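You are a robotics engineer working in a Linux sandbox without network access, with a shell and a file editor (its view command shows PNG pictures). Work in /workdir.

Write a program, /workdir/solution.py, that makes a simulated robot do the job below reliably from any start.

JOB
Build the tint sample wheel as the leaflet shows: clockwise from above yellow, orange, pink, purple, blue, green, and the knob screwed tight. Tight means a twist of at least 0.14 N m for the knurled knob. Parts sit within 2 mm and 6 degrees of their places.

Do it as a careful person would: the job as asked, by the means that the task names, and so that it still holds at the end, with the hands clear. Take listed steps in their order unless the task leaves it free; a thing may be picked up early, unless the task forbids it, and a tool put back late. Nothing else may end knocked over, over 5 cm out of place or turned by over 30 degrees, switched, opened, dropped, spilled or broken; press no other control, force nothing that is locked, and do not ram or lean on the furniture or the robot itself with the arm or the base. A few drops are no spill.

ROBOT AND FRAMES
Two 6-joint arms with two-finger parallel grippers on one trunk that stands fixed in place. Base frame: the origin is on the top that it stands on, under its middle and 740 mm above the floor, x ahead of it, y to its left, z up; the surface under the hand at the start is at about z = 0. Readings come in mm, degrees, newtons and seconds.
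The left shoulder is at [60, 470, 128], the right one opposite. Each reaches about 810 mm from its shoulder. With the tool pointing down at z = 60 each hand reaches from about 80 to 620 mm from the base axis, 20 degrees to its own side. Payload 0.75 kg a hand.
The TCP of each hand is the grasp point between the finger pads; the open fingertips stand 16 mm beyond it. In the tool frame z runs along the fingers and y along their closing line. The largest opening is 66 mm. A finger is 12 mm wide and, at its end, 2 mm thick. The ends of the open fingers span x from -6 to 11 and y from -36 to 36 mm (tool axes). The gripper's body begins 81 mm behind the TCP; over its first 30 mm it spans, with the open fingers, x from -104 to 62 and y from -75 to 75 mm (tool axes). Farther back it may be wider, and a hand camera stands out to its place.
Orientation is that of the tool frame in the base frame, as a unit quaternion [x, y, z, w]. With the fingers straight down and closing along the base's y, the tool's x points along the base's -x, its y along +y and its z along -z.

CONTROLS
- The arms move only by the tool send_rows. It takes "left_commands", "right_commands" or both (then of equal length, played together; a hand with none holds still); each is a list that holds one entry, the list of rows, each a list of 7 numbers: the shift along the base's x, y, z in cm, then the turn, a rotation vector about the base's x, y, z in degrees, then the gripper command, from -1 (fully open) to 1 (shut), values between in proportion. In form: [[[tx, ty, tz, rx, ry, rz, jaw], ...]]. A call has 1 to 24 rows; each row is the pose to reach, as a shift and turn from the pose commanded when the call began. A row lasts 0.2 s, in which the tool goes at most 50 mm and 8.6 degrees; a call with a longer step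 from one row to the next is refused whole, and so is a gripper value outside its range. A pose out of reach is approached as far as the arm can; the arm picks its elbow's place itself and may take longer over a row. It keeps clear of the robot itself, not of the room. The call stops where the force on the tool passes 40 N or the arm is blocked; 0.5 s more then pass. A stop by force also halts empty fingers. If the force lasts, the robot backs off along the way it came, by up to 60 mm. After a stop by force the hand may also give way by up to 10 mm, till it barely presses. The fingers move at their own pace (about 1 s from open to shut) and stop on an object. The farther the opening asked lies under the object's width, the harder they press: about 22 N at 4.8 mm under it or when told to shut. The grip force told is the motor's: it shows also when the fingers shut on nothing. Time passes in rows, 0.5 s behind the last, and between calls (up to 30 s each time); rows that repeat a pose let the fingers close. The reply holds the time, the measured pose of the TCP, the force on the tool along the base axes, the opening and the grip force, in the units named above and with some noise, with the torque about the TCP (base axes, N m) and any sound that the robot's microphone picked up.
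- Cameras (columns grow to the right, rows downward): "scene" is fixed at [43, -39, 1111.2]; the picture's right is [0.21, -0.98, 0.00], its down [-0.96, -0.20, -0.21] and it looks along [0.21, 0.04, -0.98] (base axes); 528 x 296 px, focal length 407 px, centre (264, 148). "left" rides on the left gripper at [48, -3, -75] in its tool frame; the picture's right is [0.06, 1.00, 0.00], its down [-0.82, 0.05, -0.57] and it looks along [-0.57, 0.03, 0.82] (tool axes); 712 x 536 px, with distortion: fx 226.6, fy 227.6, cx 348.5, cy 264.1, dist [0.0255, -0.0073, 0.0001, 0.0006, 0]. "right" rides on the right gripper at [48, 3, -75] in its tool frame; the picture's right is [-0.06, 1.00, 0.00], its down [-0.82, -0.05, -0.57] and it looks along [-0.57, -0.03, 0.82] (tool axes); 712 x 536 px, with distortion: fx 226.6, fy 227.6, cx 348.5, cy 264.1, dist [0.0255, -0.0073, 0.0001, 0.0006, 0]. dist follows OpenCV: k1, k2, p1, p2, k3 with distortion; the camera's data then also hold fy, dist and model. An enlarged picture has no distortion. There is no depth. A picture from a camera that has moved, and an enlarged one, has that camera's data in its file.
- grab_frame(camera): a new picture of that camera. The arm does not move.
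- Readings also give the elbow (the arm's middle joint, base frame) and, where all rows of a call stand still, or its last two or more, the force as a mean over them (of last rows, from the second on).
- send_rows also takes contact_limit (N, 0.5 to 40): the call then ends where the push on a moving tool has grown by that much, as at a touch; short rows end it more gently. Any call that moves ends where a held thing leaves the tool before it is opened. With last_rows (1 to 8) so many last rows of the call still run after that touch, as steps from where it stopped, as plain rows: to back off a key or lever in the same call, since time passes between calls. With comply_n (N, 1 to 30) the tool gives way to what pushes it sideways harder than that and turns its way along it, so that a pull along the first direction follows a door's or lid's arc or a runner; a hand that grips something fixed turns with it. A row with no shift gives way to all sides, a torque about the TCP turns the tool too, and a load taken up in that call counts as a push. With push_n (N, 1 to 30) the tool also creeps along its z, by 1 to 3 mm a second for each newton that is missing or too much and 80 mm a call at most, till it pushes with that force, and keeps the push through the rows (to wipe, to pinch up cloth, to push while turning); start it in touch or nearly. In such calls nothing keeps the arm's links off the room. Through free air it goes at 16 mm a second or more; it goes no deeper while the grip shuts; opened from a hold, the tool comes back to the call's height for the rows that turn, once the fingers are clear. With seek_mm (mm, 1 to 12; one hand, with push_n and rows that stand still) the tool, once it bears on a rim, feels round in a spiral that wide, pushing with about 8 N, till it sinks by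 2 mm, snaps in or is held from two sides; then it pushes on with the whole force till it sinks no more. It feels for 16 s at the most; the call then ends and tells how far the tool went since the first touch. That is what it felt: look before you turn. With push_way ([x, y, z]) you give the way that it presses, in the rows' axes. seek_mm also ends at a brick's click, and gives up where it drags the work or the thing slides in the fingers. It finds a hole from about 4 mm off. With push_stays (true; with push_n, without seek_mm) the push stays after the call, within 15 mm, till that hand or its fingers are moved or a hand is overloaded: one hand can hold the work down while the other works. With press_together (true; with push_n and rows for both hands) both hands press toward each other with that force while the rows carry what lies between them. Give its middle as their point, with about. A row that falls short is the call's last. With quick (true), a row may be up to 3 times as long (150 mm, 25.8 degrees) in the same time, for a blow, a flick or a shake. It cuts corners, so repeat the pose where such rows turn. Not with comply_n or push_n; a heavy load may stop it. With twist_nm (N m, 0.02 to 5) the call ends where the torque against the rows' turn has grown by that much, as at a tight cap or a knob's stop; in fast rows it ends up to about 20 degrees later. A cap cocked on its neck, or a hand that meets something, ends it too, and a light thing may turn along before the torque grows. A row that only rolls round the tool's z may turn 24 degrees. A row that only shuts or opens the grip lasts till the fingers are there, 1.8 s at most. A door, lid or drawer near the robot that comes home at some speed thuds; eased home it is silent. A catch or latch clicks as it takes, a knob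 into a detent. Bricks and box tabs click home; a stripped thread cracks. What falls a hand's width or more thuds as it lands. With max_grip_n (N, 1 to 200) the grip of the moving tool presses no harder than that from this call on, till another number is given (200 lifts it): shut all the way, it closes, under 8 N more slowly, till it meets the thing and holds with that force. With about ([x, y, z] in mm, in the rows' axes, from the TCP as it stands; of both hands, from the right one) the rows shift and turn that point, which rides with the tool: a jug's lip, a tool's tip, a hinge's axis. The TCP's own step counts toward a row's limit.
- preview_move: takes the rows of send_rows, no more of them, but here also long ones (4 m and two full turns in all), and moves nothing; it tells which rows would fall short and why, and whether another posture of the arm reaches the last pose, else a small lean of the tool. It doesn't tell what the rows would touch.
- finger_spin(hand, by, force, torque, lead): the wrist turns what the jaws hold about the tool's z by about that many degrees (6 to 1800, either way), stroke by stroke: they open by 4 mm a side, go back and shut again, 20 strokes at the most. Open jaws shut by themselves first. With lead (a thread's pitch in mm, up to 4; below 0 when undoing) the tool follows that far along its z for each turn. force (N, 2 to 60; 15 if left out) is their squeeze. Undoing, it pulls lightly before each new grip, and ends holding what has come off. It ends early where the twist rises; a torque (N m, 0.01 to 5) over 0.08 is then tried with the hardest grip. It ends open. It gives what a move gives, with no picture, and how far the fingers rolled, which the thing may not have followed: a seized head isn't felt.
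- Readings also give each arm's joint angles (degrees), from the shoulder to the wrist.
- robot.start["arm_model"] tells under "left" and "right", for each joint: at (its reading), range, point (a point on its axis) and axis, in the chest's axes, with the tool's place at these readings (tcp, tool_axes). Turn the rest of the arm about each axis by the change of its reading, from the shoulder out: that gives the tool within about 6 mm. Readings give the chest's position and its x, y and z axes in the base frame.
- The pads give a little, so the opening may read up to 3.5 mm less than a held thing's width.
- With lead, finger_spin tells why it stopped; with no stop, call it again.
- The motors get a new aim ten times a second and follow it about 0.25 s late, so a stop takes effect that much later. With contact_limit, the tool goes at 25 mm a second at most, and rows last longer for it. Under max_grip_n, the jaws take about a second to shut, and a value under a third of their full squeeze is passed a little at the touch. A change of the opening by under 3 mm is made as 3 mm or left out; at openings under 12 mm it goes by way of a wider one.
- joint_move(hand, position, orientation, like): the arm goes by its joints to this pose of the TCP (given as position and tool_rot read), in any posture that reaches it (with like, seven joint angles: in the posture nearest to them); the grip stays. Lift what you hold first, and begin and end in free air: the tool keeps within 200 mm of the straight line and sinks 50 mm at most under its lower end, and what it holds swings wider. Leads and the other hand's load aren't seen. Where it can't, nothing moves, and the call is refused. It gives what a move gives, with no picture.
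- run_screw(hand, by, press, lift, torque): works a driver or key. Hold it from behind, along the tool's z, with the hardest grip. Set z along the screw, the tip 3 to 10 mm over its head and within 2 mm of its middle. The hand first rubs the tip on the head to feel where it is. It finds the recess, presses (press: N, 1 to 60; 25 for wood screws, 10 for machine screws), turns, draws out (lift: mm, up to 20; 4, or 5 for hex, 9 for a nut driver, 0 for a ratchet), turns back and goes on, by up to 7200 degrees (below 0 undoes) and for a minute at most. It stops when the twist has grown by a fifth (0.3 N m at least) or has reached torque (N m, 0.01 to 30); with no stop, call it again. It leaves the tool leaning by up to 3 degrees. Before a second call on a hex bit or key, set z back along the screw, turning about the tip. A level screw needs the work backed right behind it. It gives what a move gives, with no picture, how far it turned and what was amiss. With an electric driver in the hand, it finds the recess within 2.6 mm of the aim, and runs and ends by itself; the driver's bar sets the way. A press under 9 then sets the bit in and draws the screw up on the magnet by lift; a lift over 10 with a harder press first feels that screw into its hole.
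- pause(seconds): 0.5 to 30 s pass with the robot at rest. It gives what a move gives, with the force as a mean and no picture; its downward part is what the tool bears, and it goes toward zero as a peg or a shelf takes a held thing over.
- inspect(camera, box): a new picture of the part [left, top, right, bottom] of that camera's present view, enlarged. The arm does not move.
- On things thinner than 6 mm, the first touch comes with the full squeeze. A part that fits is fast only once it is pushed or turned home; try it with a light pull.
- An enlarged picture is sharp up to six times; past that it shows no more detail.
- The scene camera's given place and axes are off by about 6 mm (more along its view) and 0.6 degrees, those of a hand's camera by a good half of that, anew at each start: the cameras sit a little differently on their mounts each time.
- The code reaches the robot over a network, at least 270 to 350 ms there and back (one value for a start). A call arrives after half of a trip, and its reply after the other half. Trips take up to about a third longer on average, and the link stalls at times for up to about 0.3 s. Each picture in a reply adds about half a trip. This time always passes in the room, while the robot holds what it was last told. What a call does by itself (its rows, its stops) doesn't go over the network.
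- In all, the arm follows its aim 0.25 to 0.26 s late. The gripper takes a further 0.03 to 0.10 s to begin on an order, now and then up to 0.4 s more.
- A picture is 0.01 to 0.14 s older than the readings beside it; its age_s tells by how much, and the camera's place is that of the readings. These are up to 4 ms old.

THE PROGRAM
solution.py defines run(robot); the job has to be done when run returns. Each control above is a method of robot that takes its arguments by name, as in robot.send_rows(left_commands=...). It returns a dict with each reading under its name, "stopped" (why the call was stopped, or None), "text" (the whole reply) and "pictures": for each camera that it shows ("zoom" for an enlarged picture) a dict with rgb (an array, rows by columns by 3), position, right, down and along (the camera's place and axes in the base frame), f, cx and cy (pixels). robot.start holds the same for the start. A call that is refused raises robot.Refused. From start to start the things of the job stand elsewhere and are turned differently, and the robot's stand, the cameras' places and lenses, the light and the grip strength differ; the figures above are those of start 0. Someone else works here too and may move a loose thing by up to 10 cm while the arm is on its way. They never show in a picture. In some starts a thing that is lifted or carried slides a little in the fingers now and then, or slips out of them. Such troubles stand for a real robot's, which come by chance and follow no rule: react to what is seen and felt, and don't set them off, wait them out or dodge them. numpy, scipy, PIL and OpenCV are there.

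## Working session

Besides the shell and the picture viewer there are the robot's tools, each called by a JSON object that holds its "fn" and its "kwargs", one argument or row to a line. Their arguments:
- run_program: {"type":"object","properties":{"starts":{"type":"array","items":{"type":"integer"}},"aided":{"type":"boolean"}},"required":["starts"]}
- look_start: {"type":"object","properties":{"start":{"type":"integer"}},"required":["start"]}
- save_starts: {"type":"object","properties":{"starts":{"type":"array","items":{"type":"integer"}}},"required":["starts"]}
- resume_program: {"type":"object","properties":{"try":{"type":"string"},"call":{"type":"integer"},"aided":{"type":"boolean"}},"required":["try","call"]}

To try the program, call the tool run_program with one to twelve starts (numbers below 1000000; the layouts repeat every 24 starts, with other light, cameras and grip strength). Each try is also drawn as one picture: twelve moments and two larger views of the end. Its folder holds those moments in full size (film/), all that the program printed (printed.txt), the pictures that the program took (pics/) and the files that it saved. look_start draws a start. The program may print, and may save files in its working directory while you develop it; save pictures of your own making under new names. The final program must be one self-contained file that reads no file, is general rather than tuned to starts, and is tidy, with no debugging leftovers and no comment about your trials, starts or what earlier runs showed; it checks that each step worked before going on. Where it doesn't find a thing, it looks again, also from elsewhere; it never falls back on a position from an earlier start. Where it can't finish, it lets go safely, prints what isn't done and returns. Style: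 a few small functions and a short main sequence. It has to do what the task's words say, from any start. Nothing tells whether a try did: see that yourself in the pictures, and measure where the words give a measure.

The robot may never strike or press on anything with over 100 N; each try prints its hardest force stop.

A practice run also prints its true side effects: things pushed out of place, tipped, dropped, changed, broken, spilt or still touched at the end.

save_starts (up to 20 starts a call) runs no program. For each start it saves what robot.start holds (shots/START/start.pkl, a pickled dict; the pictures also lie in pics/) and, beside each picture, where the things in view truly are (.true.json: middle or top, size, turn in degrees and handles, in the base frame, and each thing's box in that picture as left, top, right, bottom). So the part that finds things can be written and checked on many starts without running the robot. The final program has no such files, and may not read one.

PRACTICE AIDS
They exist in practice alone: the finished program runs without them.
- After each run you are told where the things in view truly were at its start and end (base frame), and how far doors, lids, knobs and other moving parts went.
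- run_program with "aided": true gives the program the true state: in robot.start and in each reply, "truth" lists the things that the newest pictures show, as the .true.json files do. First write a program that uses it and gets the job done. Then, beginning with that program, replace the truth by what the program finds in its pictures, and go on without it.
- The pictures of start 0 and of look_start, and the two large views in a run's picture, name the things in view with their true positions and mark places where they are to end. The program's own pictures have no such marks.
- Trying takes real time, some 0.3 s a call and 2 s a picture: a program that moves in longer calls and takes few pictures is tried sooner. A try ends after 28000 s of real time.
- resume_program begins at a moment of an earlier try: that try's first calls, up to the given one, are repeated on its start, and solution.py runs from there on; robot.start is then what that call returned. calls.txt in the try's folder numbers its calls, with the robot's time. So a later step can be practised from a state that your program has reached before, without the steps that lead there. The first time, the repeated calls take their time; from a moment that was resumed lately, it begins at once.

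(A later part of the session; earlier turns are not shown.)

```bash
cd /workdir; cat src/a_geometry.py src/b_parts.py src/c_view.py
```

```text
import itertools

import cv2
import numpy as np
from numpy.linalg import inv
from scipy.optimize import least_squares
from scipy.spatial.transform import Rotation

UP = np.array([0.0, 0.0, 1.0])
CHANCE = np.random.default_rng(0)  # varies the choices, so that a second attempt differs from the first


class Trouble(Exception):
    """A step did not work out."""


# ---------------------------------------------------------------- geometry
# A pose is a 4 x 4 matrix; lengths are in mm and angles in degrees.

def frame(shift=(0, 0, 0), turn=(0, 0, 0)):
    pose = np.eye(4)
    pose[:3, :3] = cv2.Rodrigues(np.radians(np.asarray(turn, float)))[0]
    pose[:3, 3] = shift
    return pose


def from_axes(origin, axes):
    return frame(origin, Rotation.from_matrix(np.transpose(axes)).as_rotvec(degrees=True))


def gap(start, end):
    """Shift and turn from one pose to another, along the base axes."""
    turn = cv2.Rodrigues(end[:3, :3] @ start[:3, :3].T)[0].ravel()
    return np.concatenate([end[:3, 3] - start[:3, 3], np.degrees(turn)])


def moved(pose, shift=(0, 0, 0), turn=(0, 0, 0)):
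    """The pose shifted along the base axes and turned about its own origin."""
    return at(frame(turn=turn) @ pose, pose[:3, 3] + shift)


def at(pose, point):
    pose = pose.copy()
    pose[:3, 3] = point
    return pose


def apply(pose, points):
    return np.asarray(points, float) @ pose[:3, :3].T + pose[:3, 3]


def norm(vectors):
    return np.linalg.norm(vectors, axis=-1)


def angle(a, b):
    return np.degrees(np.arctan2(norm(np.cross(a, b)), np.dot(a, b)))


def swing(a, b):
    """The shortest turn that takes direction a to direction b."""
    axis = np.cross(a, b)
    return axis / max(norm(axis), 1e-9) * angle(a, b)


def compass(degrees):
    rad = np.radians(degrees)
    return np.stack([np.cos(rad), np.sin(rad), 0 * rad], -1)


def bearing(vector):
    return np.degrees(np.arctan2(vector[1], vector[0]))


def pointing(point, yaw, lean=0):
    """Fingers down at a point, the camera looking towards yaw, the fingers leaning that way."""
    return frame(point, (0, 0, yaw)) @ frame(turn=(0, 180 - lean, 0))


# ---------------------------------------------------------------- the parts

class Part:
    """A round part: a stack of cylinders (radius, from, to) along z, its underside at z = 0.

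    It is gripped by its top cylinder, the fingertips reaching down to z = floor. On the stand its
    underside is at the height seat. pose is where it was last seen; grasps are those tried on it.
    """

    def __init__(self, name, tiers, bore, floor=None, seat=None, shade=None, hue=None, holes=()):
        self.name, self.tiers, self.floor, self.seat = name, tiers, floor, seat
        self.shade, self.hue, self.holes = shade, hue, holes
        self.radius = max(tier[0] for tier in tiers)
        self.width, self.height = 2 * tiers[-1][0], tiers[-1][2]
        self.rims = [(0, 0, z, r) for r, *ends in tiers for z in ends] + list(holes)
        self.rims += [(0, 0, z, bore) for z in (tiers[0][1], self.height) if bore]
        self.pose, self.grasps = None, []

    def middle(self, pose=None):
        return apply(self.pose if pose is None else pose, [0, 0, min(self.height / 2, 11)])

    def lowest(self, pose):
        """The height of its lowest point."""
        return min(apply(pose, rim[:3])[2] - rim[3] * norm(pose[:2, 2]) for rim in self.rims)

    def covers(self, eye, points):
        """Which points the part hides from the eye; all in the part's frame."""
        ray = eye - points
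        rise = np.where(abs(ray[:, 2]) < 1e-6, 1e-6, ray[:, 2])
        nearest = -(points[:, :2] * ray[:, :2]).sum(1) / ((ray[:, :2] ** 2).sum(1) + 1e-9)
        hidden = np.zeros(len(points), bool)
        for radius, low, high in self.tiers:
            ends = (np.array([[low + 0.03], [high - 0.03]]) - points[:, 2]) / rise
            enter, leave = np.maximum(ends.min(0), 0), np.minimum(ends.max(0), 1)
            closest = points + ray * np.clip(nearest, enter, leave)[:, None]
            hidden |= (enter < leave) & (norm(closest[:, :2]) < radius - 0.03)
        return hidden

    def outline(self, eye):
        """Points on the edges seen from the eye, and the edges' directions there."""
        points, ways = [], []
        for *centre, radius in self.rims:
            around = np.linspace(0, 360, int(12 + 2.5 * radius), endpoint=False)
            points.append(centre + radius * compass(around))
            ways.append(compass(around + 90))
        for radius, low, high in self.tiers:
            if norm(eye[:2]) > 2 * radius:
                spread = np.degrees(np.arccos(radius / norm(eye[:2])))
                heights = np.arange(low + 2, high - 1, 2.5 * norm(eye) / norm(eye[:2]))
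                for side in (-spread, spread):
                    points.append(radius * compass(bearing(eye) + side) + heights[:, None] * UP)
                    ways.append(np.tile(UP, (len(heights), 1)))
        points, ways = np.vstack(points), np.vstack(ways)
        seen = ~self.covers(eye, points)
        return points[seen], ways[seen]


class Stand:
    """The foot together with the parts that sit on it, turned as the wheel is."""

    def __init__(self):
        self.places, self.pose, self.home = {FOOT: np.zeros(3)}, None, None

    @property
    def holes(self):
        return WHEEL in self.places

    def covers(self, eye, points, but=None):
        hidden = np.zeros(len(points), bool)
        for part, place in self.places.items():
            if part is not but:
                hidden |= part.covers(eye - place, points - place)
        return hidden

    def outline(self, eye):
        found = []
        for part, place in self.places.items():
            points, ways = part.outline(eye - place)
            seen = ~self.covers(eye, points + place, but=part)
            found.append((points[seen] + place, ways[seen]))
        return map(np.vstack, zip(*found))


class Fingertips:
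    """The edges at the ends of the open fingers, in the tool's frame."""
    holes = ()
    EDGES = np.array([[(-2, 33.2, 15.5), (8, 33.2, 15.5)], [(-2, 33.2, 15.5), (-4.2, 33.2, 8)],
                      [(7.9, 34.7, 15.8), (11, 38.3, 3)]])

    def outline(self, eye):
        starts, ends = np.vstack([self.EDGES, self.EDGES * [1, -1, 1]]).swapaxes(0, 1)
        return np.linspace(starts, ends, 12)[1:-1].reshape(-1, 3), np.tile(ends - starts, (10, 1))


POST_TOP = 90
HOLES = 64 * compass(np.arange(0, -360, -60))  # clockwise from above
FOOT = Part("foot", [(55, 0, 10), (4, 14, 88)], 0, seat=0, shade=0.35)
SLEEVE = Part("spacer sleeve", [(11.9, 0, 22)], 5.4, floor=7, seat=14, shade=0.3)
WHEEL = Part("lens wheel", [(91.9, 0.9, 5), (14.9, 5, 17.7)], 4.3, floor=7, seat=36, shade=1.0,
             holes=[(x, y, 5, 18.9) for x, y, _ in HOLES])
LENSES = [Part(colour + " lens", [(17.6, 0, 5), (21.25, 5, 17)], 15.3, floor=7.5, seat=36, hue=hue)
          for colour, hue in dict(yellow=46, orange=20, pink=349, purple=272, blue=218, green=125).items()]
KEEPER = Part("keeper disc", [(47.75, 0.2, 3.1), (13, 3.1, 15.9)], 4.4, floor=5.5, seat=54, shade=0.35)
WASHER = Part("nylon washer", [(10.95, 0.2, 4.9)], 5.25, floor=0.8, seat=70, shade=1.0)
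KNOB = Part("knurled knob", [(8.5, 0, 5), (13.75, 5, 15)], 4.3, floor=5, seat=82.4, shade=0.6)  # where its thread starts
PARTS = [FOOT, SLEEVE, WHEEL, *LENSES, KEEPER, WASHER, KNOB]
STAND = Stand()


# ---------------------------------------------------------------- pictures

class View:
    """An enlarged hand-camera picture, with the camera's place in the room."""

    def __init__(self, picture, pose, screen, hiding=()):
        self.rgb, self.pose, self.screen, self.hiding = picture["rgb"], pose, screen, hiding
        self.focal = picture["f"]
        self.centre = np.array([picture["cx"], picture["cy"]]) - 0.5
        self.size = np.array(self.rgb.shape[1::-1])
        self.tone = cv2.GaussianBlur(np.sqrt(self.rgb.astype(np.float32) * 255 + 2000), (0, 0), 1.0)

    def pixels(self, points):
        local = apply(inv(self.pose), points)
        return self.focal * local[..., :2] / np.maximum(local[..., 2:], 1) + self.centre

    def scale(self, point):
        """Pixels to the millimetre at a point."""
        return self.focal / norm(point - self.pose[:3, 3])

    def shows(self, points):
        pixels = self.pixels(points)
        seen = ((pixels > 3) & (pixels < self.size - 4)).all(-1)
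        for thing in self.hiding:
            eye, local = (apply(inv(thing.pose), each) for each in (self.pose[:3, 3], points.reshape(-1, 3)))
            seen &= ~thing.covers(eye, local).reshape(seen.shape)
        return seen & ~self.screen(points) if self.screen else seen

    def outline(self, part, pose):
        """The part's visible edge points (its own frame) and their normals in the picture."""
        points, ways = part.outline(apply(inv(pose), self.pose[:3, 3]))
        cells = np.rint(self.pixels(apply(pose, points)) / self.scale(pose[:3, 3]) / 1.5) @ [1, 10000]
        seen = np.unique(cells, return_index=True)[1]  # a rim seen edge-on counts no more than any other line
        seen = np.sort(seen[self.shows(apply(pose, points[seen]))])
        points, ways = points[seen], ways[seen]
        along = self.pixels(apply(pose, points + 0.01 * ways)) - self.pixels(apply(pose, points))
        return points, along[:, ::-1] * [1, -1] / (norm(along)[:, None] + 1e-12)

    def edges(self, pixels, normals, reach):
        """The best edge within reach of each pixel along its normal, and that edge's strength."""
        steps = np.arange(-np.ceil(reach) - 2, np.ceil(reach) + 2.1, 0.5)
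        tones = sample(self.tone, pixels[:, None] + normals[:, None] * steps[:, None])
        slope = norm(tones[:, 2:] - tones[:, :-2])
        before, here, after = slope[:, :-2], slope[:, 1:-1], slope[:, 2:]
        merit = here ** 0.7 * ((here >= before) & (here > after)) * np.exp(-(steps[2:-2] / reach) ** 2)
        rows, best = np.arange(len(pixels)), merit.argmax(1)
        a, b, c = before[rows, best], here[rows, best], after[rows, best]
        offset = steps[2:-2][best] + np.clip(0.25 * (a - c) / np.minimum(a - 2 * b + c, -1e-6), -0.5, 0.5)
        return pixels + normals * offset[:, None], b * (merit[rows, best] > 0)


def sample(image, pixels):
    pixels = pixels.astype(np.float32)
    return cv2.remap(image, pixels[..., 0], pixels[..., 1], cv2.INTER_LINEAR, borderMode=cv2.BORDER_REPLICATE)


def edge_field(view, shrink):
    """How near each pixel of the shrunken picture is to an edge, in one layer for each of eight directions."""
    dx, dy = (cv2.Sobel(view.tone, cv2.CV_32F, *way) / 8 for way in ((1, 0), (0, 1)))
    doubled = np.dstack([(dx * dx - dy * dy).sum(2), (2 * dx * dy).sum(2)])
    doubled /= (dx * dx + dy * dy).sum(2)[..., None] + 16
    layers = [cv2.resize(np.maximum(doubled @ way, 0) ** 2, None, fx=shrink, fy=shrink, interpolation=cv2.INTER_AREA)
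              for way in np.float32(compass(np.arange(0, 360, 45))[:, :2])]
    return np.sqrt(cv2.GaussianBlur(np.dstack(layers), (0, 0), 0.8))


def sweep(view, part, guesses, reach):
    """Slide each guessed pose sideways within reach; give the best matches, best first."""
    step = max(1.0, reach / 16)
    shrink = min(1.0, 1.2 / step / view.scale(guesses[0][:3, 3]))
    field = np.pad(edge_field(view, shrink), ((1, 1), (1, 1), (0, 0)))
    grid = np.mgrid[-reach:reach + 0.1:step, -reach:reach + 0.1:step, 0:1].reshape(3, -1).T
    matches = []
    for guess in guesses:
        points, normals = (each[::2] for each in view.outline(part, guess))
        if len(points) > 10:
            pixels = (view.pixels(apply(guess, points) + grid[:, None]) + 0.5) * shrink + 1
            column, row = np.clip(pixels, 0, np.array(field.shape[1::-1]) - 1).astype(int).T
            layer = np.rint(bearing(normals.T) / 22.5).astype(int) % 8
            score = field[row, column, layer[:, None]].sum(0) / len(points) ** 0.5
            matches.append((score.max(), moved(guess, grid[score.argmax()])))
    return [pose for _, pose in sorted(matches, key=lambda match: -match[0])]


def refine(view, part, pose, firm=0.05):
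    """Fit the part's edges to the picture. Gives the pose, the share of edges found and those edges.

    firm tells how strongly the pose's freedoms (three shifts, three turns) keep to the first guess.
    """
    guess, scale = pose, view.scale(pose[:3, 3])
    firm = np.ones(6) * firm + [0, 0, 0, 0, 0, 0 if part.holes else 1000]
    for reach in (3.0, 2.5, 1.8, 1.2, 0.8, 0.5, 0.4):
        reach = max(2.0, reach * scale)
        points, normals = view.outline(part, pose)
        if len(points) < 20:
            return pose, 0.0, None
        found, strength = view.edges(view.pixels(apply(pose, points)), normals, reach)
        weight = strength ** 2 / (strength ** 2 + 25)
        for _ in range(3):
            nudged = [pose] + [pose @ frame(*step.reshape(2, 3)) for step in 0.01 * np.eye(6)]
            misses = np.array([((view.pixels(apply(p, points)) - found) * normals).sum(1) for p in nudged])
            trust = weight / np.sqrt(1 + (3 * misses[0] / reach) ** 2)
            system = np.vstack([(misses[1:] - misses[0]).T * 100 * trust[:, None], np.diag(firm)])
            strayed = gap(np.eye(4), inv(guess) @ pose)
            change = np.linalg.lstsq(system, -np.r_[misses[0] * trust, firm * strayed], rcond=None)[0]
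            pose = pose @ frame(change[:3], change[3:])
    good = (abs(misses[0]) < max(0.9, 0.27 * scale)) & (strength > 2.5)
    return pose, good.mean(), (points[good], normals[good], found[good])


def locate(view, part, guesses, reach, test=lambda pose: True, firm=0.05):
    """The best fit of the part near any of the guessed poses, of those that pass the test."""
    fits = [refine(view, part, pose, firm) for pose in sweep(view, part, guesses, reach)[:7]]
    fits = [fit for fit in fits if fit[2] and test(fit[0])]
    return max(fits, key=lambda fit: fit[1] * len(fit[2][0]) ** 0.5, default=(None, 0.0, None))


def clutter_map(view, part=None):
    """Marks the pixels near sharp edges, other than those of the part."""
    dx, dy = (cv2.Sobel(view.tone, cv2.CV_32F, *way) / 8 for way in ((1, 0), (0, 1)))
    marks = np.float32(np.hypot(norm(dx), norm(dy)) > 4)
    if part:
        points = apply(part.pose, view.outline(part, part.pose)[0])
        hull = cv2.convexHull(np.int32(view.pixels(points)))
        cv2.fillConvexPoly(marks, hull, 0)
        cv2.polylines(marks, [hull], True, 0, int(4 * view.scale(part.middle())))
    return cv2.dilate(marks, np.ones((9, 9)))
```

```bash
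cd /workdir; cat src/d_arm.py src/e_calibrate.py src/f_plan.py
```

```text
# ---------------------------------------------------------------- the arms

JOINTS = [0, 1, 3, 4, 5, 6]
SLACK = np.array([0.3, 0.6, 0.3, 0.2, 0.15, 0.3])  # how far friction keeps each joint behind its aim


class Arm:
    """An arm with its hand and camera. Its poses are the readings put right by self.errors."""

    def __init__(self, robot, hand):
        self.robot, self.hand, self.side = robot, hand, 1 if hand == "left" else -1
        model, chest = robot.start["arm_model"][hand], np.array(robot.start["chest position"])
        self.zero, self.limits, self.axes, self.pivots = (
            np.array(model[key], float)[JOINTS] for key in ("at", "range", "axis", "point"))
        self.axes /= norm(self.axes)[:, None]
        self.pivots += chest
        self.shoulder = self.pivots[1]
        self.home = from_axes(model["tcp"] + chest, model["tool_axes"])
        self.errors = np.zeros(15)  # of the six joints, the camera's mount (6) and the base (height, two tilts)
        self.shift = np.zeros(3)  # makes both arms agree on where the foot is
        self.lag, self.jaw, self.overviews = np.zeros(6), -1.0, []
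        self.held, self.load = None, None  # the part in the fingers, and its pose in the tool's frame
        self.lean = 20 if hand == "left" else 0
        self.read(robot.start)
        self.aim = self.chain(self.joints)[0]  # the commanded pose
        self.lens = robot.start["pictures"][hand]
        self.mount = inv(self.chain(self.joints)[0]) @ camera_pose(self.lens)

    def read(self, reply):
        joints = np.array(reply[self.hand + "_joint angles"])[JOINTS]
        pose, slope = self.chain(joints)
        self.joints = joints + np.linalg.pinv(slope[:3]) @ (reply[self.hand + "_position"] - pose[:3, 3])
        self.width = reply[self.hand + "_width"]
        return reply

    def chain(self, joints):
        """The pose that the motors would report at these joint angles, and its Jacobian."""
        pose, axes, pivots = np.eye(4), [], []
        for axis, pivot, turn in zip(self.axes, self.pivots, joints - self.zero):
            axes.append(pose[:3, :3] @ axis)
            pivots.append(apply(pose, pivot))
            link = frame(turn=axis * turn)
            pose = pose @ at(link, pivot - apply(link, pivot))
        pose = pose @ self.home
        return pose, np.hstack([np.radians(np.cross(axes, pose[:3, 3] - pivots)), axes]).T

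    def elbow_room(self, joints):
        """How much farther the elbow may swing outwards, where a wall may stand."""
        first, second = (frame(turn=turn) for turn in self.axes[:2] * (joints - self.zero)[:2, None])
        return 75 - self.side * apply(first @ second, self.pivots[2] - self.shoulder)[1]

    def solve(self, goal, joints):
        for _ in range(25):
            pose, slope = self.chain(joints)
            miss = gap(pose, goal)
            if abs(miss).max() < 0.005:
                break
            change = np.linalg.solve(slope.T @ slope + 0.002 * np.eye(6), slope.T @ miss)
            joints = joints + change / max(1, abs(change).max() / 25)
        return joints

    @property
    def base(self):
        place = self.shoulder + self.shift + self.errors[12] * UP
        return frame(place, [*self.errors[13:15], 0]) @ frame(-self.shoulder)

    @property
    def eye(self):
        """The camera's pose in the tool's frame."""
        return moved(self.mount, self.errors[6:9], self.errors[9:12])

    @property
    def tool(self):
        return self.tool_at(self.joints)

    def tool_at(self, joints):
        return self.base @ self.chain(joints + self.errors[:6])[0]

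    def joints_for(self, pose, near=None):
        """Joint angles for a pose, elbow up and wrist bent down unless others are near; None if out of reach."""
        goal = inv(self.base) @ pose
        if near is None:
            way = bearing(apply(pose, [0, 0, -200]) - self.shoulder)
            roll = (bearing(pose[:3, 1]) - 90 - way + 180) % 360 - 180
            near = np.array([-self.side * way, 0, 95, 0, 80, self.side * roll])
        joints = self.solve(goal, near + self.errors[:6])
        if abs(gap(self.chain(joints)[0], goal)).max() < 0.05:
            return joints - self.errors[:6]

    def reaches(self, pose):
        joints = self.joints_for(pose)
        return joints is not None and joints[2] > 25

    def commands(self, steps):
        return {self.hand + "_commands": [[[*(step[:3] / 10).tolist(), *step[3:].tolist(), self.jaw] for step in steps]]}

    def allows(self, first, second):
        """Ask the robot whether the arm can go from one pose to another without meeting its own body."""
        path = [*np.linspace(self.joints, self.joints_for(first), 6)[1:], self.joints_for(second)]
        steps = [gap(self.chain(self.joints)[0], self.chain(joints)[0]) for joints in path]
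        short_rows = self.robot.preview_move(**self.commands(steps))["text"].split("(")[0]
        return "5" not in short_rows and "6" not in short_rows

    def send(self, steps):
        """Send shifts and turns from the commanded pose, and keep track of that pose."""
        reply = self.read(self.robot.send_rows(**self.commands(steps)))
        if reply["stopped"]:
            self.aim, self.lag = self.chain(self.joints)[0], np.zeros(6)
            raise Trouble(reply["stopped"])
        self.aim = moved(self.aim, steps[-1][:3], steps[-1][3:])
        return reply

    def take_aim(self):
        """Command the present pose outright, so that the commanded pose is known exactly."""
        self.aim = self.chain(self.joints)[0]
        self.read(self.robot.joint_move(
            hand=self.hand, position=self.aim[:3, 3].tolist(), like=np.insert(self.joints, 2, 0).tolist(),
            orientation=Rotation.from_matrix(self.aim[:3, :3]).as_quat().tolist()))

    def roll(self, to, sink=0):
        """Turn the last joint to a clockwise angle, sinking meanwhile; give the torque with which it ends."""
        turn = to + self.side * self.joints[5]
        legs = int(abs(turn) / 170) + 1
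        shares = np.linspace(0, 1 / legs, int(abs(turn) / legs / 18) + 2)[1:]
        for _ in range(legs):
            reply = self.send(np.outer(shares, np.r_[-sink * UP, turn * self.aim[:3, 2]]))
        return -self.aim[:3, 2] @ reply[self.hand + "_moment"]

    def follow(self, path):
        """Move through a list of joint angles, making up for the friction where a joint turns back."""
        start, first, lag = self.chain(self.joints + self.lag)[0], self.joints, self.lag
        rows = []
        for before, joints in zip([first, *path], path):
            way = np.sign(joints - before) * (abs(joints - before) > 0.004)
            lag = np.where(way != 0, way * np.maximum(way * lag, 0.5 * SLACK), lag)
            rows.append(gap(start, self.chain(joints + lag)[0]))
        self.send(rows)
        slid = (abs(self.joints - first) > 0.15) & (np.sign(self.joints - first) == np.sign(lag))
        self.lag = np.where(slid, np.sign(lag) * SLACK, np.clip(lag + path[-1] - self.joints, -SLACK, SLACK))

    def route(self, pose, pace):
        """Joint angles along a straight line to the pose, easing in and out."""
        start, first, last = self.tool, self.joints, self.joints_for(pose)
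        if last is None:
            raise Trouble("a pose is out of reach")
        length = max(norm(gap(start, pose)[:3]) / pace, abs(last - first).max() / 6, norm(gap(start, pose)[3:]) / 6)
        for count in range(int(1.4 * length) + 1, 200, 3):
            path = []
            for share in 0.5 - 0.5 * np.cos(np.linspace(0, np.pi, count + 1)[1:]):
                blend = first + share * (last - first)
                joints = self.joints_for(at(self.tool_at(blend), start[:3, 3] + share * gap(start, pose)[:3]), blend)
                path.append(blend if joints is None else joints)
            poses = [start] + [self.tool_at(joints) for joints in path]
            if all(norm(step[:3]) < 38 and norm(step[3:]) < 6.5 for step in map(gap, poses, poses[1:])):
                return path
        raise Trouble("there is no smooth way to a pose")

    def go(self, pose, pace=35):
        path = self.route(pose, pace)
        if min(map(self.elbow_room, path)) < min(0, self.elbow_room(self.joints) - 2):
            raise Trouble("there is no room for the elbow")
        for leg in np.array_split(path + path[-1:], len(path) // 22 + 1):
            self.follow(leg)

    def bend(self, joints, tip, point):
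        """Joint angles that bring a tip of the tool to a point without the two stickiest joints."""
        slope = np.linalg.pinv(self.chain(joints)[1][:3, 2:5], 0.03)
        for _ in range(4):
            joints = joints + np.r_[0, 0, slope @ (point - apply(self.tool_at(joints), tip)), 0]
        return joints

    def nudge(self, tip, point):
        joints = self.bend(self.joints, tip, point)
        self.follow([(self.joints + joints) / 2, joints, joints])

    def centre(self, tip, point):
        """Bring a tip of the tool to a point close by."""
        for tried in range(14):
            miss = apply(self.tool, tip) - point
            if norm(miss * [1, 1, 0.3]) < 0.5 + 0.04 * tried:
                break
            self.nudge(tip, point)

    def lower(self, goal, tip, height):
        """Come down the last bit of height in steps that keep a tip in line; give the height left over."""
        point, pressed = apply(goal, tip), []
        self.go(self.tool_at(self.bend(self.joints_for(goal), tip, point + height * UP)))
        for _ in range(14):
            *aside, left = apply(self.tool, tip) - point
            if left < 0.7 or len(pressed) == 4:
                break
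            step = min(left, 1.5 if pressed or norm(aside) > 0.9 else 3)
            self.nudge(tip, point + (left - step) * UP)
            sunk = left - (apply(self.tool, tip) - point)[2]
            pressed = pressed + [step] if sunk < 0.4 else []
        return (apply(self.tool, tip) - point)[2]

    def open_to(self, width):
        self.jaw = float(np.clip(1 - width / 33, -1, 1))
        self.follow([self.joints] * 2)

    def look(self, point, radius, *hiding):
        """An enlarged picture of what lies within a radius of a point, behind the things that hide some of it."""
        local = apply(inv(self.tool @ self.eye), point + radius * np.vstack([np.eye(3), -np.eye(3)]) * [1, 1, 0.5])
        size = np.array(self.lens["rgb"].shape[1::-1])
        pixels = self.lens["f"] * local[:, :2] / np.maximum(local[:, 2:], 20) + [self.lens["cx"], self.lens["cy"]]
        half = np.minimum(max((np.ptp(pixels, axis=0) / size).max() * 1.1, 1 / 6), 1) * size / 2
        middle = np.clip((pixels.min(0) + pixels.max(0)) / 2, half, size - half)
        box = [int(value) for value in (*(middle - half), *(middle + half))]
        picture = self.robot.inspect(camera=self.hand, box=box)["pictures"]["zoom"]
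        joints = self.solve(camera_pose(picture) @ inv(self.mount), self.joints)
        view = View(picture, self.tool_at(joints) @ self.eye, self.screen(), hiding)
        view.joints = joints
        return view

    def screen(self):
        """A test for points that the fingers hide from the camera as the hand stands now."""
        into_tool, eye, half = inv(self.tool), self.eye[:3, 3], self.width / 2

        def hidden(points):
            ray = apply(into_tool, points) - eye
            share = (np.sign(ray[..., 1]) * half - eye[1]) / (ray[..., 1] + 1e-9)
            x, back = eye[0] + share * ray[..., 0], 17 - eye[2] - share * ray[..., 2]
            return (share < 1) & (back > 0) & (x < 10 + 0.42 * back) & (x > -4 - 0.3 * back)
        return hidden


def camera_pose(picture):
    return from_axes(picture["position"], [picture["right"], picture["down"], picture["along"]])


# ---------------------------------------------------------------- calibration

SURVEY = [(250, 0, 0, 0, 0), (210, 45, 0, 0, 0), (210, 0, 0, 0, 60), (210, 0, 0, 15, 0), (210, 0, 20, 0, 0),
          (210, -45, 0, 0, 0), (210, 0, 0, -15, 0), (210, 0, 0, 0, -60), (210, 0, 0, 0, 0)]  # see calibrate


def vantage(point, distance, turned):
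    """The tool pose, turned like the given one, that shows a point clear of the fingers."""
    return at(turned, point - turned[:3, :3] @ [48 - 0.1 * distance, 0, distance - 75])


def adjust(arm, sightings, fingers, foot):
    """Fit the arm's errors and the foot's place to all edges seen so far; give the place and the mean miss."""
    spread = np.r_[0.01, [2] * 5, [4] * 3, [0.5] * 3, 3, 0.6, 0.6, 30, 30]

    def misses(values):
        arm.errors, result = values[:15], []
        for view, (points, normals, found) in sightings + fingers:
            tool = arm.tool_at(view.joints)
            view.pose = tool @ arm.eye
            points = points + foot + [*values[15:], 0] if len(result) < len(sightings) else apply(tool, points)
            result.append(((view.pixels(points) - found) * normals).sum(1) / view.scale(points[0]))
        return np.concatenate(result)

    values = least_squares(lambda values: np.r_[misses(values) / 0.3, 2 * values / spread], np.r_[arm.errors, 0, 0],
                           loss="soft_l1", x_scale=spread, ftol=1e-4).x
    return foot + [*values[15:], 0], abs(misses(values)).mean()


def calibrate(arm, foot):
    """Work out the arm's errors from pictures of the foot and of its own fingertips; give the foot's place."""
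    way, sightings = bearing(foot - arm.shoulder), []
    for tried, (distance, aside, lean, roll, spin) in enumerate(SURVEY):
        turned = frame(turn=(roll, 0, 0)) @ frame(turn=(0, 0, spin))
        poses = [vantage(foot + aside * compass(way + 90), distance, pointing(foot, way, arm.lean + lean + more) @ turned)
                 for more in range(0, 31, 5)]
        arm.go(next((pose for pose in poses if arm.reaches(pose)), poses[-1]))
        doubt = 12 if len(sightings) > 2 else 40
        view = arm.look(foot, 55 + doubt)
        guesses = [frame(foot + height * UP) for height in np.arange(-doubt / 2, doubt / 2 + 1, 3)]
        _, support, edges = locate(view, FOOT, guesses, doubt)
        if support > 0.6:
            sightings.append((view, edges))
            foot, _ = adjust(arm, sightings, [], foot)
        elif tried - len(sightings) >= 2:
            raise Trouble("the foot was not seen often enough")
    view = arm.look(apply(arm.tool, [0, 0, 10]), 48)
    view.screen = None
    _, support, edges = refine(view, Fingertips(), arm.tool, firm=[0.05] * 3 + [3] * 3)
    foot, miss = adjust(arm, sightings, [(view, edges)] if support > 0.5 else [], foot)
    if miss > 0.35:
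        raise Trouble("the pictures of the foot disagree")
    return foot
# ---------------------------------------------------------------- choosing poses

CROSSING = 140  # the height at which a hand carries a part clear of the post
BODY = np.array([(-104, -75, -111), (62, 75, -81)])  # the gripper's body, from corner to corner
HULL = [*itertools.product(*BODY.T), *itertools.product((-45, 45), (-45, 45), [-230])]


def room_around(pose):
    """The distances of the hand from the table, the stand, the side walls and the leaflet."""
    hull = apply(pose, HULL)
    x, y, z = (hull - STAND.home).T
    post = apply(inv(pose) @ STAND.pose, POST_TOP * UP)
    return np.r_[z - 20 - 30 * (norm((hull - STAND.pose[:3, 3])[:, :2]) < 130), 595 - abs(hull[:, 1]),
                 np.maximum(160 + 0.36 * z - x, abs(y + 40) - 260), norm(post - np.clip(post, *BODY)) - 5]


def crowding(arm, joints):
    """How far the hand comes into the zones round the camera's mast and the arm's own base."""
    pose = arm.chain(joints)[0]
    mast = [80, 125, 80] - norm(apply(pose, [(0, 0, 0), (-30, 0, -96), (0, 0, -200)])[:, :2])
    base = 180 - norm(apply(pose, [(0, 23, -48), (0, -23, -48)]) - [*arm.shoulder[:2], 33])
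    return max(0, *mast, *base)


def strain(arm, pose):
    """How near a pose comes to the joints' limits and to the room: 0 if easy, over 100 if hardly to be used."""
    joints = arm.joints_for(pose)
    if joints is None:
        return np.inf
    margins = np.r_[joints - arm.limits[:, 0], arm.limits[:, 1] - joints, 2 * (joints[[2, 4]] - [20, 8]),
                    arm.elbow_room(joints) - 8, room_around(pose)]
    return 100 * np.exp(-margins.min() / 6) + 2 * crowding(arm, joints) + 2 * ((joints[[3, 5]] / 90) ** 2).sum()


def outward(arm, pose):
    """The shift away from the shoulder that lets the hand rise without the elbow swinging back."""
    offset = (apply(pose, [0, 0, -200]) - arm.shoulder) * [1, 1, 0]
    return offset * max(0, 270 / norm(offset) - 1)


def above(arm, pose):
    """The pose lifted clear of what lies around it."""
    return moved(pose, max(0, (75 if outward(arm, pose).any() else CROSSING) - pose[2, 3]) * UP)


def effort(arm, pose):
    return strain(arm, pose) + strain(arm, above(arm, pose))


def easiest(arm, poses, extra=0):
    costs = np.array([effort(arm, pose) for pose in poses]) + extra
    for index in costs.argsort()[:80]:
        if costs[index] < 250 and arm.allows(above(arm, poses[index]), poses[index]):
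            return poses[index]
    raise Trouble("there is no room for the hand")


def travel(arm, pose):
    """Up, out, across, in and down."""
    start, end = (moved(each, outward(arm, each) + max(0, CROSSING - each[2, 3]) * UP) for each in (arm.tool, pose))
    for stop in (above(arm, arm.tool), start, end, above(arm, pose), pose):
        if abs(gap(arm.tool, stop)).max() > 8:
            arm.go(stop)


def park(arm):
    travel(arm, pointing((335, 440 * arm.side, 250), 0))


def view_from_above(arm, point, distance, radius, *hiding):
    """Go where a point is seen a little from the side, and take a picture."""
    way = bearing(point - arm.shoulder)
    turns = list(itertools.product(range(-140, 141, 35), (20, 10, 0)))
    poses = [vantage(point, distance, pointing(point, way + yaw, lean)) for yaw, lean in turns]
    travel(arm, easiest(arm, poses, [abs(lean - 20) + 4 * CHANCE.random() for _, lean in turns]))
    return arm.look(point, radius, *hiding)
```

```bash
cd /workdir; cat src/g_search.py src/h_handle.py src/h_knob.py src/i_main.py
```

```text
# ---------------------------------------------------------------- finding the parts

STATIONS = [[(300, 420), (290, 240), (270, 70)],
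            [(380, 470), (350, 310), (230, 170), (330, 120)]]  # x, and y towards the arm's own side


def likeness(part, rgb):
    """How well colours suit a part, from 0 to 1."""
    hue, saturation, value = np.moveaxis(cv2.cvtColor(np.float32(rgb) / 255, cv2.COLOR_RGB2HSV), -1, 0)
    vivid = saturation * (value + 0.25)
    if part.hue is not None:
        return np.exp(-(((hue - part.hue + 180) % 360 - 180) / 18) ** 2) * np.clip(vivid / 0.45, 0, 1) ** 2
    return np.exp(-(vivid / 0.27) ** 2 - ((value - part.shade) / 0.35) ** 2)


def resting(points):
    """The points at about the height at which a loose part would be seen there."""
    on_wheel = STAND.holes and norm((points - STAND.pose[:3, 3])[..., :2]) < WHEEL.radius
    return points * [1, 1, 0] + np.where(on_wheel, 58, 20)[..., None] * UP


def candidates(view, part):
    """Places in an overview with a closed contour of the part's size and colour, and their scores."""
    step = max(1.0, part.radius / 25)
    grid = resting(np.moveaxis(np.mgrid[20:620:step, -600:600:step, 0:1], 0, -1)[:, :, 0])
    seen, pixels = view.shows(grid), view.pixels(grid)
    dy, dx = (cv2.Sobel(sample(view.tone, pixels), cv2.CV_32F, *way) / 8 for way in ((1, 0), (0, 1)))
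    size, rims = int(1.25 * part.radius / step) + 1, []
    for x, y, _ in compass(np.arange(0, 360, 22.5)):
        across, along = norm(dx * x + dy * y), norm(dy * x - dx * y)
        edge = np.where(seen, np.maximum(across - along, 0) / (across + 6), 0.2).astype(np.float32)
        ends = np.rint(size + np.outer([0.8, 1.2], [y, x]) * part.radius / step).astype(int)
        spoke = cv2.line(np.zeros((2 * size + 1,) * 2, np.uint8), *ends.tolist(), 1)
        rims.append(cv2.dilate(edge, spoke, borderType=cv2.BORDER_REPLICATE))
    colour = cv2.blur(likeness(part, sample(view.rgb, pixels)) * seen, (int(1.3 * size),) * 2)
    score = np.sort(rims, axis=0)[1:10].mean(0) * colour * seen
    peaks = (score == cv2.dilate(score, np.ones((2 * size,) * 2))) & (score > 0.02)
    return list(zip(score[peaks], grid[peaks]))


def overview(arm, x, y):
    point = np.array([x, y * arm.side, 0.0])
    travel(arm, vantage(point, 350, pointing(point, -90 * arm.side)))
    return arm.look(point, 180, *[STAND] * (STAND.pose is not None))


def leads(arm, part):
    """Places to look for a part: where it was last, then what old and ever newer overviews suggest."""
    if part.pose is not None:
        yield part.middle()
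    for stations in [None] * bool(arm.overviews) + STATIONS:
        if stations:
            arm.overviews = [overview(arm, x, y) for x, y in stations]
        found = sorted((each for view in arm.overviews for each in candidates(view, part)), key=lambda each: -each[0])
        tried = []
        for score, spot in found:
            if score > 0.4 * found[0][0] and all(norm(spot - other) > 25 for other in tried):
                tried.append(spot)
                yield spot
                if len(tried) == (4 if stations else 2):
                    break


def postures(part, spot):
    """The ways in which a part may be resting at a spot."""
    tilts = [(0, 0), (180, 0)] + [(tilt, way) for tilt in (12, 24, 35) for way in range(0, 360, 30)]
    tilts += [(90, way) for way in range(0, 360, 12)] * (part.radius < 25)
    turns = [frame(turn=tilt * compass(way)) for tilt, way in tilts]
    turns = [frame(turn=(0, 0, yaw)) for yaw in range(0, 60, 6)] if part.holes else turns
    on_stand = int(norm((spot - STAND.pose[:3, 3])[:2]) < 95)
    return [at(turn, (spot - part.middle(turn)) * [1, 1, 0] + (level - part.lowest(turn)) * UP) for turn in turns
            for level in ([0, 9, 18] + [36, 44, 54, 70] * on_stand if turn[2, 2] > 0.99 else [0] + [44] * on_stand)]


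def looks_right(view, part, pose):
    """Whether the part at this pose would have its own colour rather than that of a lens."""
    ring = np.linspace(0.45, 0.9, 6)[:, None, None] * part.width / 2 * compass(np.arange(0, 360, 15))
    colours = sample(view.rgb, view.pixels(apply(pose, ring + np.mean(part.tiers[-1][1:]) * UP)))
    rivals = [likeness(lens, colours).mean() for lens in LENSES if lens is not part]
    return likeness(part, colours).mean() > max(0.1, *rivals)


def find(arm, part):
    """Search for a part and measure its pose; give the picture that shows it."""
    for spot in leads(arm, part):
        highest = POST_TOP + 5 if norm((spot - STAND.pose[:3, 3])[:2]) < 110 else 26
        try:
            view = view_from_above(arm, spot, 165 + part.radius, part.radius + 30, STAND)
        except Trouble:
            continue
        pose, support, _ = locate(view, part, postures(part, spot), 24,
                                  lambda pose: -5 < part.lowest(pose) < highest and looks_right(view, part, pose))
        if support > (0.7 if part.radius < 15 else 0.55):
            part.pose = pose
            return view
    raise Trouble("it was not found")


def sight_stand(view, reach):
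    """Measure the stand anew, if the picture shows it."""
    yaws = range(-24, 25, 6) if STAND.holes else [0]
    pose, support, edges = locate(view, STAND, [STAND.pose @ frame(turn=(0, 0, yaw)) for yaw in yaws], reach,
                                  lambda pose: abs(pose[2, 3]) < 3.5 and pose[2, 2] > 0.998, [0.05] * 3 + [1, 1, 0.05])
    if support < 0.5 or len(edges[0]) < 60:
        return False
    STAND.pose = pose
    return True


def find_stand(arm):
    for reach in (20, 60, 110):
        if sight_stand(view_from_above(arm, apply(STAND.pose, 30 * UP), 240 + reach, 95 + reach), reach):
            return
    raise Trouble("the stand was not found")


def prepare(arm):
    """Find the foot and calibrate the arm on it."""
    for spot in leads(arm, FOOT):
        try:
            foot = calibrate(arm, spot * [1, 1, 0])
        except Trouble:
            arm.errors = np.zeros(15)
            continue
        if STAND.pose is None:
            FOOT.pose, STAND.home = frame(foot), foot
        if norm(STAND.home - foot) < 25:
            arm.shift = STAND.home - foot
        STAND.pose = frame(foot + arm.shift)
        for view in arm.overviews:
            view.pose = arm.tool_at(view.joints) @ arm.eye
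        return
    raise Trouble("the foot was not found")
# ---------------------------------------------------------------- handling the parts

PAD = np.array([2.5, 0, 11])  # the middle of the pads that comes to bear, in the tool's frame
YAWS = range(0, 360, 15)


def place_of(part):
    """Where a part belongs, in the stand's frame."""
    return part.seat * UP + (HOLES[LENSES.index(part)] if part in LENSES else 0)


def ends(part):
    """The part's pose with x along its slope; also end over end, where that makes no difference."""
    if part.holes:
        return [part.pose]
    axis = part.pose[:3, 2]
    poses = [(part.pose[:3, 3], axis), (apply(part.pose, part.height * UP), -axis)][:3 - len(part.tiers)]
    return [frame(origin, swing(UP, axis) * (np.radians(angle(UP, axis)) * part.radius > 1.5))
            @ frame(turn=(0, 0, bearing(axis))) for origin, axis in poses]


def grip(part, yaw, lean):
    """The tool's pose in the frame of a part that it holds."""
    turned = pointing((0, 0, 0), yaw, lean)
    pad = abs(compass(lean)) @ [5, 5.5, 0]
    return at(turned, (part.floor + pad if abs(lean) <= 90 else part.height - 1 - pad) * UP - apply(turned, PAD))


def seatings(part, load):
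    """The tool poses that would put a part, held like this, in its place."""
    return [frame(apply(STAND.pose, place_of(part)), (0, 0, yaw)) @ inv(load) for yaw in YAWS]


def placing_effort(arm, part, load):
    slant = angle(load[:3, 2], -UP)
    if slant > 35:
        return np.inf
    return min(effort(arm, pose) for pose in seatings(part, load)[::2]) + 0.1 * slant


def plan_grasp(arm, part, view, opening):
    """The grasp that best keeps the fingers off other things and lets the hand go on to the stand."""
    clutter, poses, costs = clutter_map(view, part), [], []
    prints = np.mgrid[-6:12, part.width / 2 + 2:opening / 2 + 6, 16:17].reshape(3, -1).T
    prints = np.array([prints, prints * [1, -1, 1]])
    for lean in (0, 10, -10, 20, -20, 30, -45, 60, 90, -90, 140, -140):
        onward = min(placing_effort(arm, part, inv(grip(part, 0, lean))), 60 + 0.8 * abs(lean))
        for end, yaw in itertools.product(ends(part), YAWS):
            pose = end @ grip(part, yaw, lean)
            tips = apply(pose, [(3, opening / 2, 16), (3, -opening / 2, 16)])
            if pose[2, 2] < -0.69 and tips[:, 2].min() > part.lowest(part.pose) - 1:
                crowded = sample(clutter, view.pixels(apply(pose, prints))).mean()
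                tried = sum(np.exp(-(norm(gap(old, pose)) / 25) ** 2) for old in part.grasps)
                poses.append(pose)
                costs.append(onward + 300 * pose[2, 1] ** 2 + 200 * crowded + 25 * tried + 3 * CHANCE.random())
    if not poses:
        raise Trouble("there is no way to grip it")
    return easiest(arm, poses, costs)


def pick(arm, part, view):
    opening = min(66, part.width + 18)
    goal = plan_grasp(arm, part, view, opening)
    part.grasps.append(goal)
    arm.open_to(opening)
    travel(arm, moved(goal, 40 * UP))
    view = arm.look(part.middle(), part.radius + 12, STAND)
    pose, support, _ = locate(view, part, [part.pose], 8, firm=[0.05] * 3 + [3, 3, 0.05])
    if support < 0.55 or norm(part.middle(pose) - part.middle()) > 14:
        raise Trouble("it is no longer where it was")
    goal, part.pose = moved(goal, part.middle(pose) - part.middle()), pose
    if arm.lower(goal, PAD, 12) > 3:
        raise Trouble("the fingers met something")
    arm.open_to(0)
    if not -4.5 < arm.width - part.width < 2.5:
        raise Trouble("the fingers did not close on it")
    arm.held, arm.load = part, inv(arm.tool) @ min(ends(part), key=lambda end: end[:3, 2] @ goal[:3, 2])
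    arm.go(above(arm, arm.tool), pace=20)


def measure_load(arm, part):
    """See how the part sits in the fingers."""
    if arm.width < part.width / 2:
        raise Trouble("it slipped from the fingers")
    view = arm.look(part.middle(arm.tool @ arm.load), part.radius + 8)
    guesses = [arm.tool @ frame(PAD + slide * UP, (0, tilt, 0)) @ frame(-PAD) @ arm.load
               for tilt in range(-20, 21, 10) for slide in (-3, 0, 3, 6)]
    part.pose, support, _ = locate(view, part, guesses, 6)
    if support < 0.5:
        raise Trouble("it cannot be made out in the fingers")
    arm.load = inv(arm.tool) @ part.pose


def release(arm, part):
    part.pose, arm.held = arm.tool @ arm.load, None
    arm.open_to(part.width + 10)
    arm.go(above(arm, arm.tool), pace=20)


def set_down(arm, part):
    """Stand the part on a free spot between the robot and the stand; lay it there, if it can't be turned upright."""
    stand = STAND.pose[:3, 3] * [1, 1, 0]
    spots = stand + 165 * compass(180 - arm.side * np.arange(-10, 51, 10))
    view = view_from_above(arm, spots[3], 260, 140)
    room = np.mgrid[-1:1:15j, -1:1:15j, 0:1].reshape(3, -1).T * (part.radius + 25)
    crowded = sample(clutter_map(view), view.pixels(spots[:, None] + room)).mean(1)
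    closing = frame(turn=(0, 0, bearing(inv(arm.load)[:3, 1]) - 90))
    poses, costs = [], []
    for index, tilt, yaw in itertools.product(crowded.argsort()[:3], (0, 8, -8, 16, -16, 90, -90), YAWS):
        turned = frame(turn=(0, 0, yaw)) @ frame(turn=(0, tilt, 0)) @ inv(closing)
        poses.append(at(turned, spots[index] - part.lowest(turned) * UP) @ inv(arm.load))
        costs.append(abs(tilt) + 300 * (crowded[index] - crowded.min()) + 20 * CHANCE.random())
    goal = easiest(arm, poses, costs)
    travel(arm, moved(goal, 30 * UP))
    if arm.lower(goal, arm.load[:3, 3], 14) > 15:
        raise Trouble("it cannot be set down there")
    release(arm, part)


def insert(arm, part):
    """Line the part up over its hole or the post and lower it in. Gives the tool's pose with the part seated."""
    mouth, depth = (part.seat + 5, 3.8) if part in LENSES else (POST_TOP, 6)
    for _ in range(4):
        travel(arm, moved(easiest(arm, seatings(part, arm.load)), (mouth + 24 - part.seat) * UP))
        measure_load(arm, part)
        if placing_effort(arm, part, arm.load) > 150:
            raise Trouble("it has turned in the fingers")
        view = arm.look(apply(STAND.pose, 30 * UP), 100 if STAND.holes else 65, part)
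        if not sight_stand(view, 8) and part is not WHEEL:
            raise Trouble("the stand is no longer where it was")
        level = moved(part.pose, turn=swing(part.pose[:3, 2], STAND.pose[:3, 2]))
        entry, seat = (at(level, apply(STAND.pose, place_of(part) + rise * UP)) @ inv(arm.load)
                       for rise in (mouth - depth - part.seat, 0))
        if arm.lower(entry, arm.load[:3, 3], depth + 7) < depth - 2:
            return seat
    raise Trouble("it does not go in")


def put_in_place(arm, part):
    seat = insert(arm, part)
    if part not in (*LENSES, KNOB):
        arm.go(seat, pace=10)
    release(arm, part)
    STAND.places[part] = place_of(part)
    if part is WHEEL:
        turn = bearing((inv(STAND.pose) @ part.pose)[:3, 0])
        STAND.pose = STAND.pose @ frame(turn=(0, 0, (turn + 30) % 60 - 30))


def is_seated(arm, part):
    """Look, twice if in doubt, whether a part that was put on the stand sits where it belongs."""
    for _ in range(2 if part in STAND.places else 0):
        STAND.places[part] = place_of(part)
        found = sight_stand(view_from_above(arm, apply(STAND.pose, 35 * UP), 225, 100 if STAND.holes else 65), 10)
        seat = STAND.pose @ frame(STAND.places.pop(part))
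        view = arm.look(part.middle(seat), part.radius + 10, STAND)
        pose, support, _ = locate(view, part, [seat], 3, lambda pose: looks_right(view, part, pose))
        if found and support > 0.5 and norm(part.middle(pose) - part.middle(seat)) < 2.2 \
                and np.radians(angle(pose[:3, 2], seat[:3, 2])) * part.radius < 1.6:
            STAND.places[part] = place_of(part)
            return True
    return False


def fit(arm, part):
    """Fetch a part and put it on, until it is seen to sit in its place. Tells whether it had to be touched."""
    for turn in range(6):
        if is_seated(arm, part):
            return turn > 0
        pick(arm, part, find(arm, part))
        if placing_effort(arm, part, arm.load) < 120:
            put_in_place(arm, part)
        else:
            measure_load(arm, part)
            set_down(arm, part)
    raise Trouble("it does not stay in its place")
# ---------------------------------------------------------------- screwing the knob down

TIGHT = 0.14  # N m
PITCH = 1.25
SCREWED_DOWN = 74.6  # the height of the knob's underside when it bears on the washer
STROKE = 160  # the wrist turns from -STROKE to STROKE
PINCH = 8 * UP  # where the middle of the knurled rim is held, in the tool's frame
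RIM = 10 * UP  # that middle, in the knob's frame


def sight_knob(arm, reach):
    """Measure the knob on the post; give how far it still has to go down."""
    guesses = [frame([*STAND.pose[:2, 3], height]) for height in np.linspace(SCREWED_DOWN, KNOB.seat, 5)]
    pose, support, _ = locate(arm.look(apply(guesses[2], RIM), KNOB.radius + 4 + reach), KNOB, guesses, reach)
    if support < 0.6:
        raise Trouble("it cannot be made out on the post")
    KNOB.pose, STAND.pose = pose, at(STAND.pose, [*pose[:2, 3], STAND.pose[2, 3]])
    return pose[2, 3] - SCREWED_DOWN


def take_hold(arm):
    arm.centre(PINCH, apply(KNOB.pose, RIM))
    arm.open_to(0)
    if abs(arm.width - KNOB.width) > 3:
        raise Trouble("the fingers did not close on it")


def quick_stroke(arm):
    take_hold(arm)
    arm.roll(STROKE, sink=PITCH)


def feeling_stroke(arm):
    """Turn in small steps till the knob resists firmly or the fingers slip; give the twist that it bore."""
    angles = np.arange(5 - STROKE, STROKE + 1, 5)
    friction = np.mean([arm.roll(each) for each in angles[:8]])
    take_hold(arm)
    twists = [0, 0]
    for each in angles[8:]:
        twists.append(arm.roll(each, sink=PITCH * 5 / 360) - friction)
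        means = np.convolve(twists, np.ones(3) / 3, "valid")
        if means[-1] > 1.7 * TIGHT or (means[:-6] > 0.75 * TIGHT).any():
            break
    return means.max()


def screw_down(arm, knob):
    """Screw the knob down stroke by stroke, until it is felt to be tight and seen to be down."""
    STAND.places.pop(knob, None)
    upright = pointing((0, 0, 0), bearing(STAND.pose[:3, 3] - arm.shoulder))
    travel(arm, at(upright, apply(STAND.pose, 145 * UP)))
    arm.open_to(52)
    arm.take_aim()
    sight_knob(arm, 16)
    arm.lower(at(upright, apply(knob.pose, RIM) - apply(upright, PINCH)), PINCH, 14)
    twists = []
    for _ in range(16):
        arm.open_to(52)
        arm.roll(-STROKE)
        to_go = sight_knob(arm, 7)
        if to_go < 1.3 and sum(twist for twist in twists if twist > TIGHT) > 1.5 * TIGHT:  # once amply, or twice
            STAND.places[knob] = SCREWED_DOWN * UP
            return arm.go(above(arm, arm.tool), pace=20)
        if to_go > 2:
            quick_stroke(arm)
        else:
            twists.append(feeling_stroke(arm))
    raise Trouble("it does not get tight")
# ---------------------------------------------------------------- the job

def back_off(arm):
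    """Put down whatever the hand holds, and raise it."""
    if arm.held and arm.width > 8:
        set_down(arm, arm.held)
    elif arm.held:
        arm.held.pose = frame(resting(arm.tool[:3, 3]) - arm.held.middle(np.eye(4)))
        arm.held, arm.overviews = None, []
    if arm.jaw > 0.9:
        arm.open_to(arm.width + 16)
    travel(arm, above(arm, arm.tool))


def carry_out(step, part, arm, other):
    """Do a step, starting afresh after each mishap; the other arm gets a turn, too."""
    for attempt, (worker, idler) in enumerate([(arm, other)] * 4 + [(other, arm), (arm, other)] * 2):
        try:
            if attempt:
                back_off(idler)
                back_off(worker)
            park(idler)
            if attempt:
                find_stand(worker)
            return step(worker, part) or attempt > 0
        except (Trouble, arm.robot.Refused) as trouble:
            print(f"{part.name}: {trouble}")
    raise Trouble(f"the {part.name} could not be fitted")


def build(left, right):
    park(left)
    prepare(right)
    park(right)
    prepare(left)
    for part in (SLEEVE, WHEEL):
        carry_out(fit, part, left, right)
    for _ in range(4):
        if not any([carry_out(fit, lens, right, left) for lens in LENSES]):
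            break
    else:
        raise Trouble("the lenses do not stay in their holes")
    for part in (KEEPER, WASHER, KNOB):
        carry_out(fit, part, right, left)
    carry_out(screw_down, KNOB, right, left)
    park(right)


def run(robot):
    left, right = Arm(robot, "left"), Arm(robot, "right")
    try:
        build(left, right)
    except (Trouble, robot.Refused) as trouble:
        missing = [part.name for part in PARTS if part not in STAND.places]
        print(f"Stopped: {trouble}. Not fitted: {', '.join(missing)}.")
        for arm in (left, right):
            try:
                back_off(arm)
            except (Trouble, robot.Refused):
                arm.open_to(66)
```

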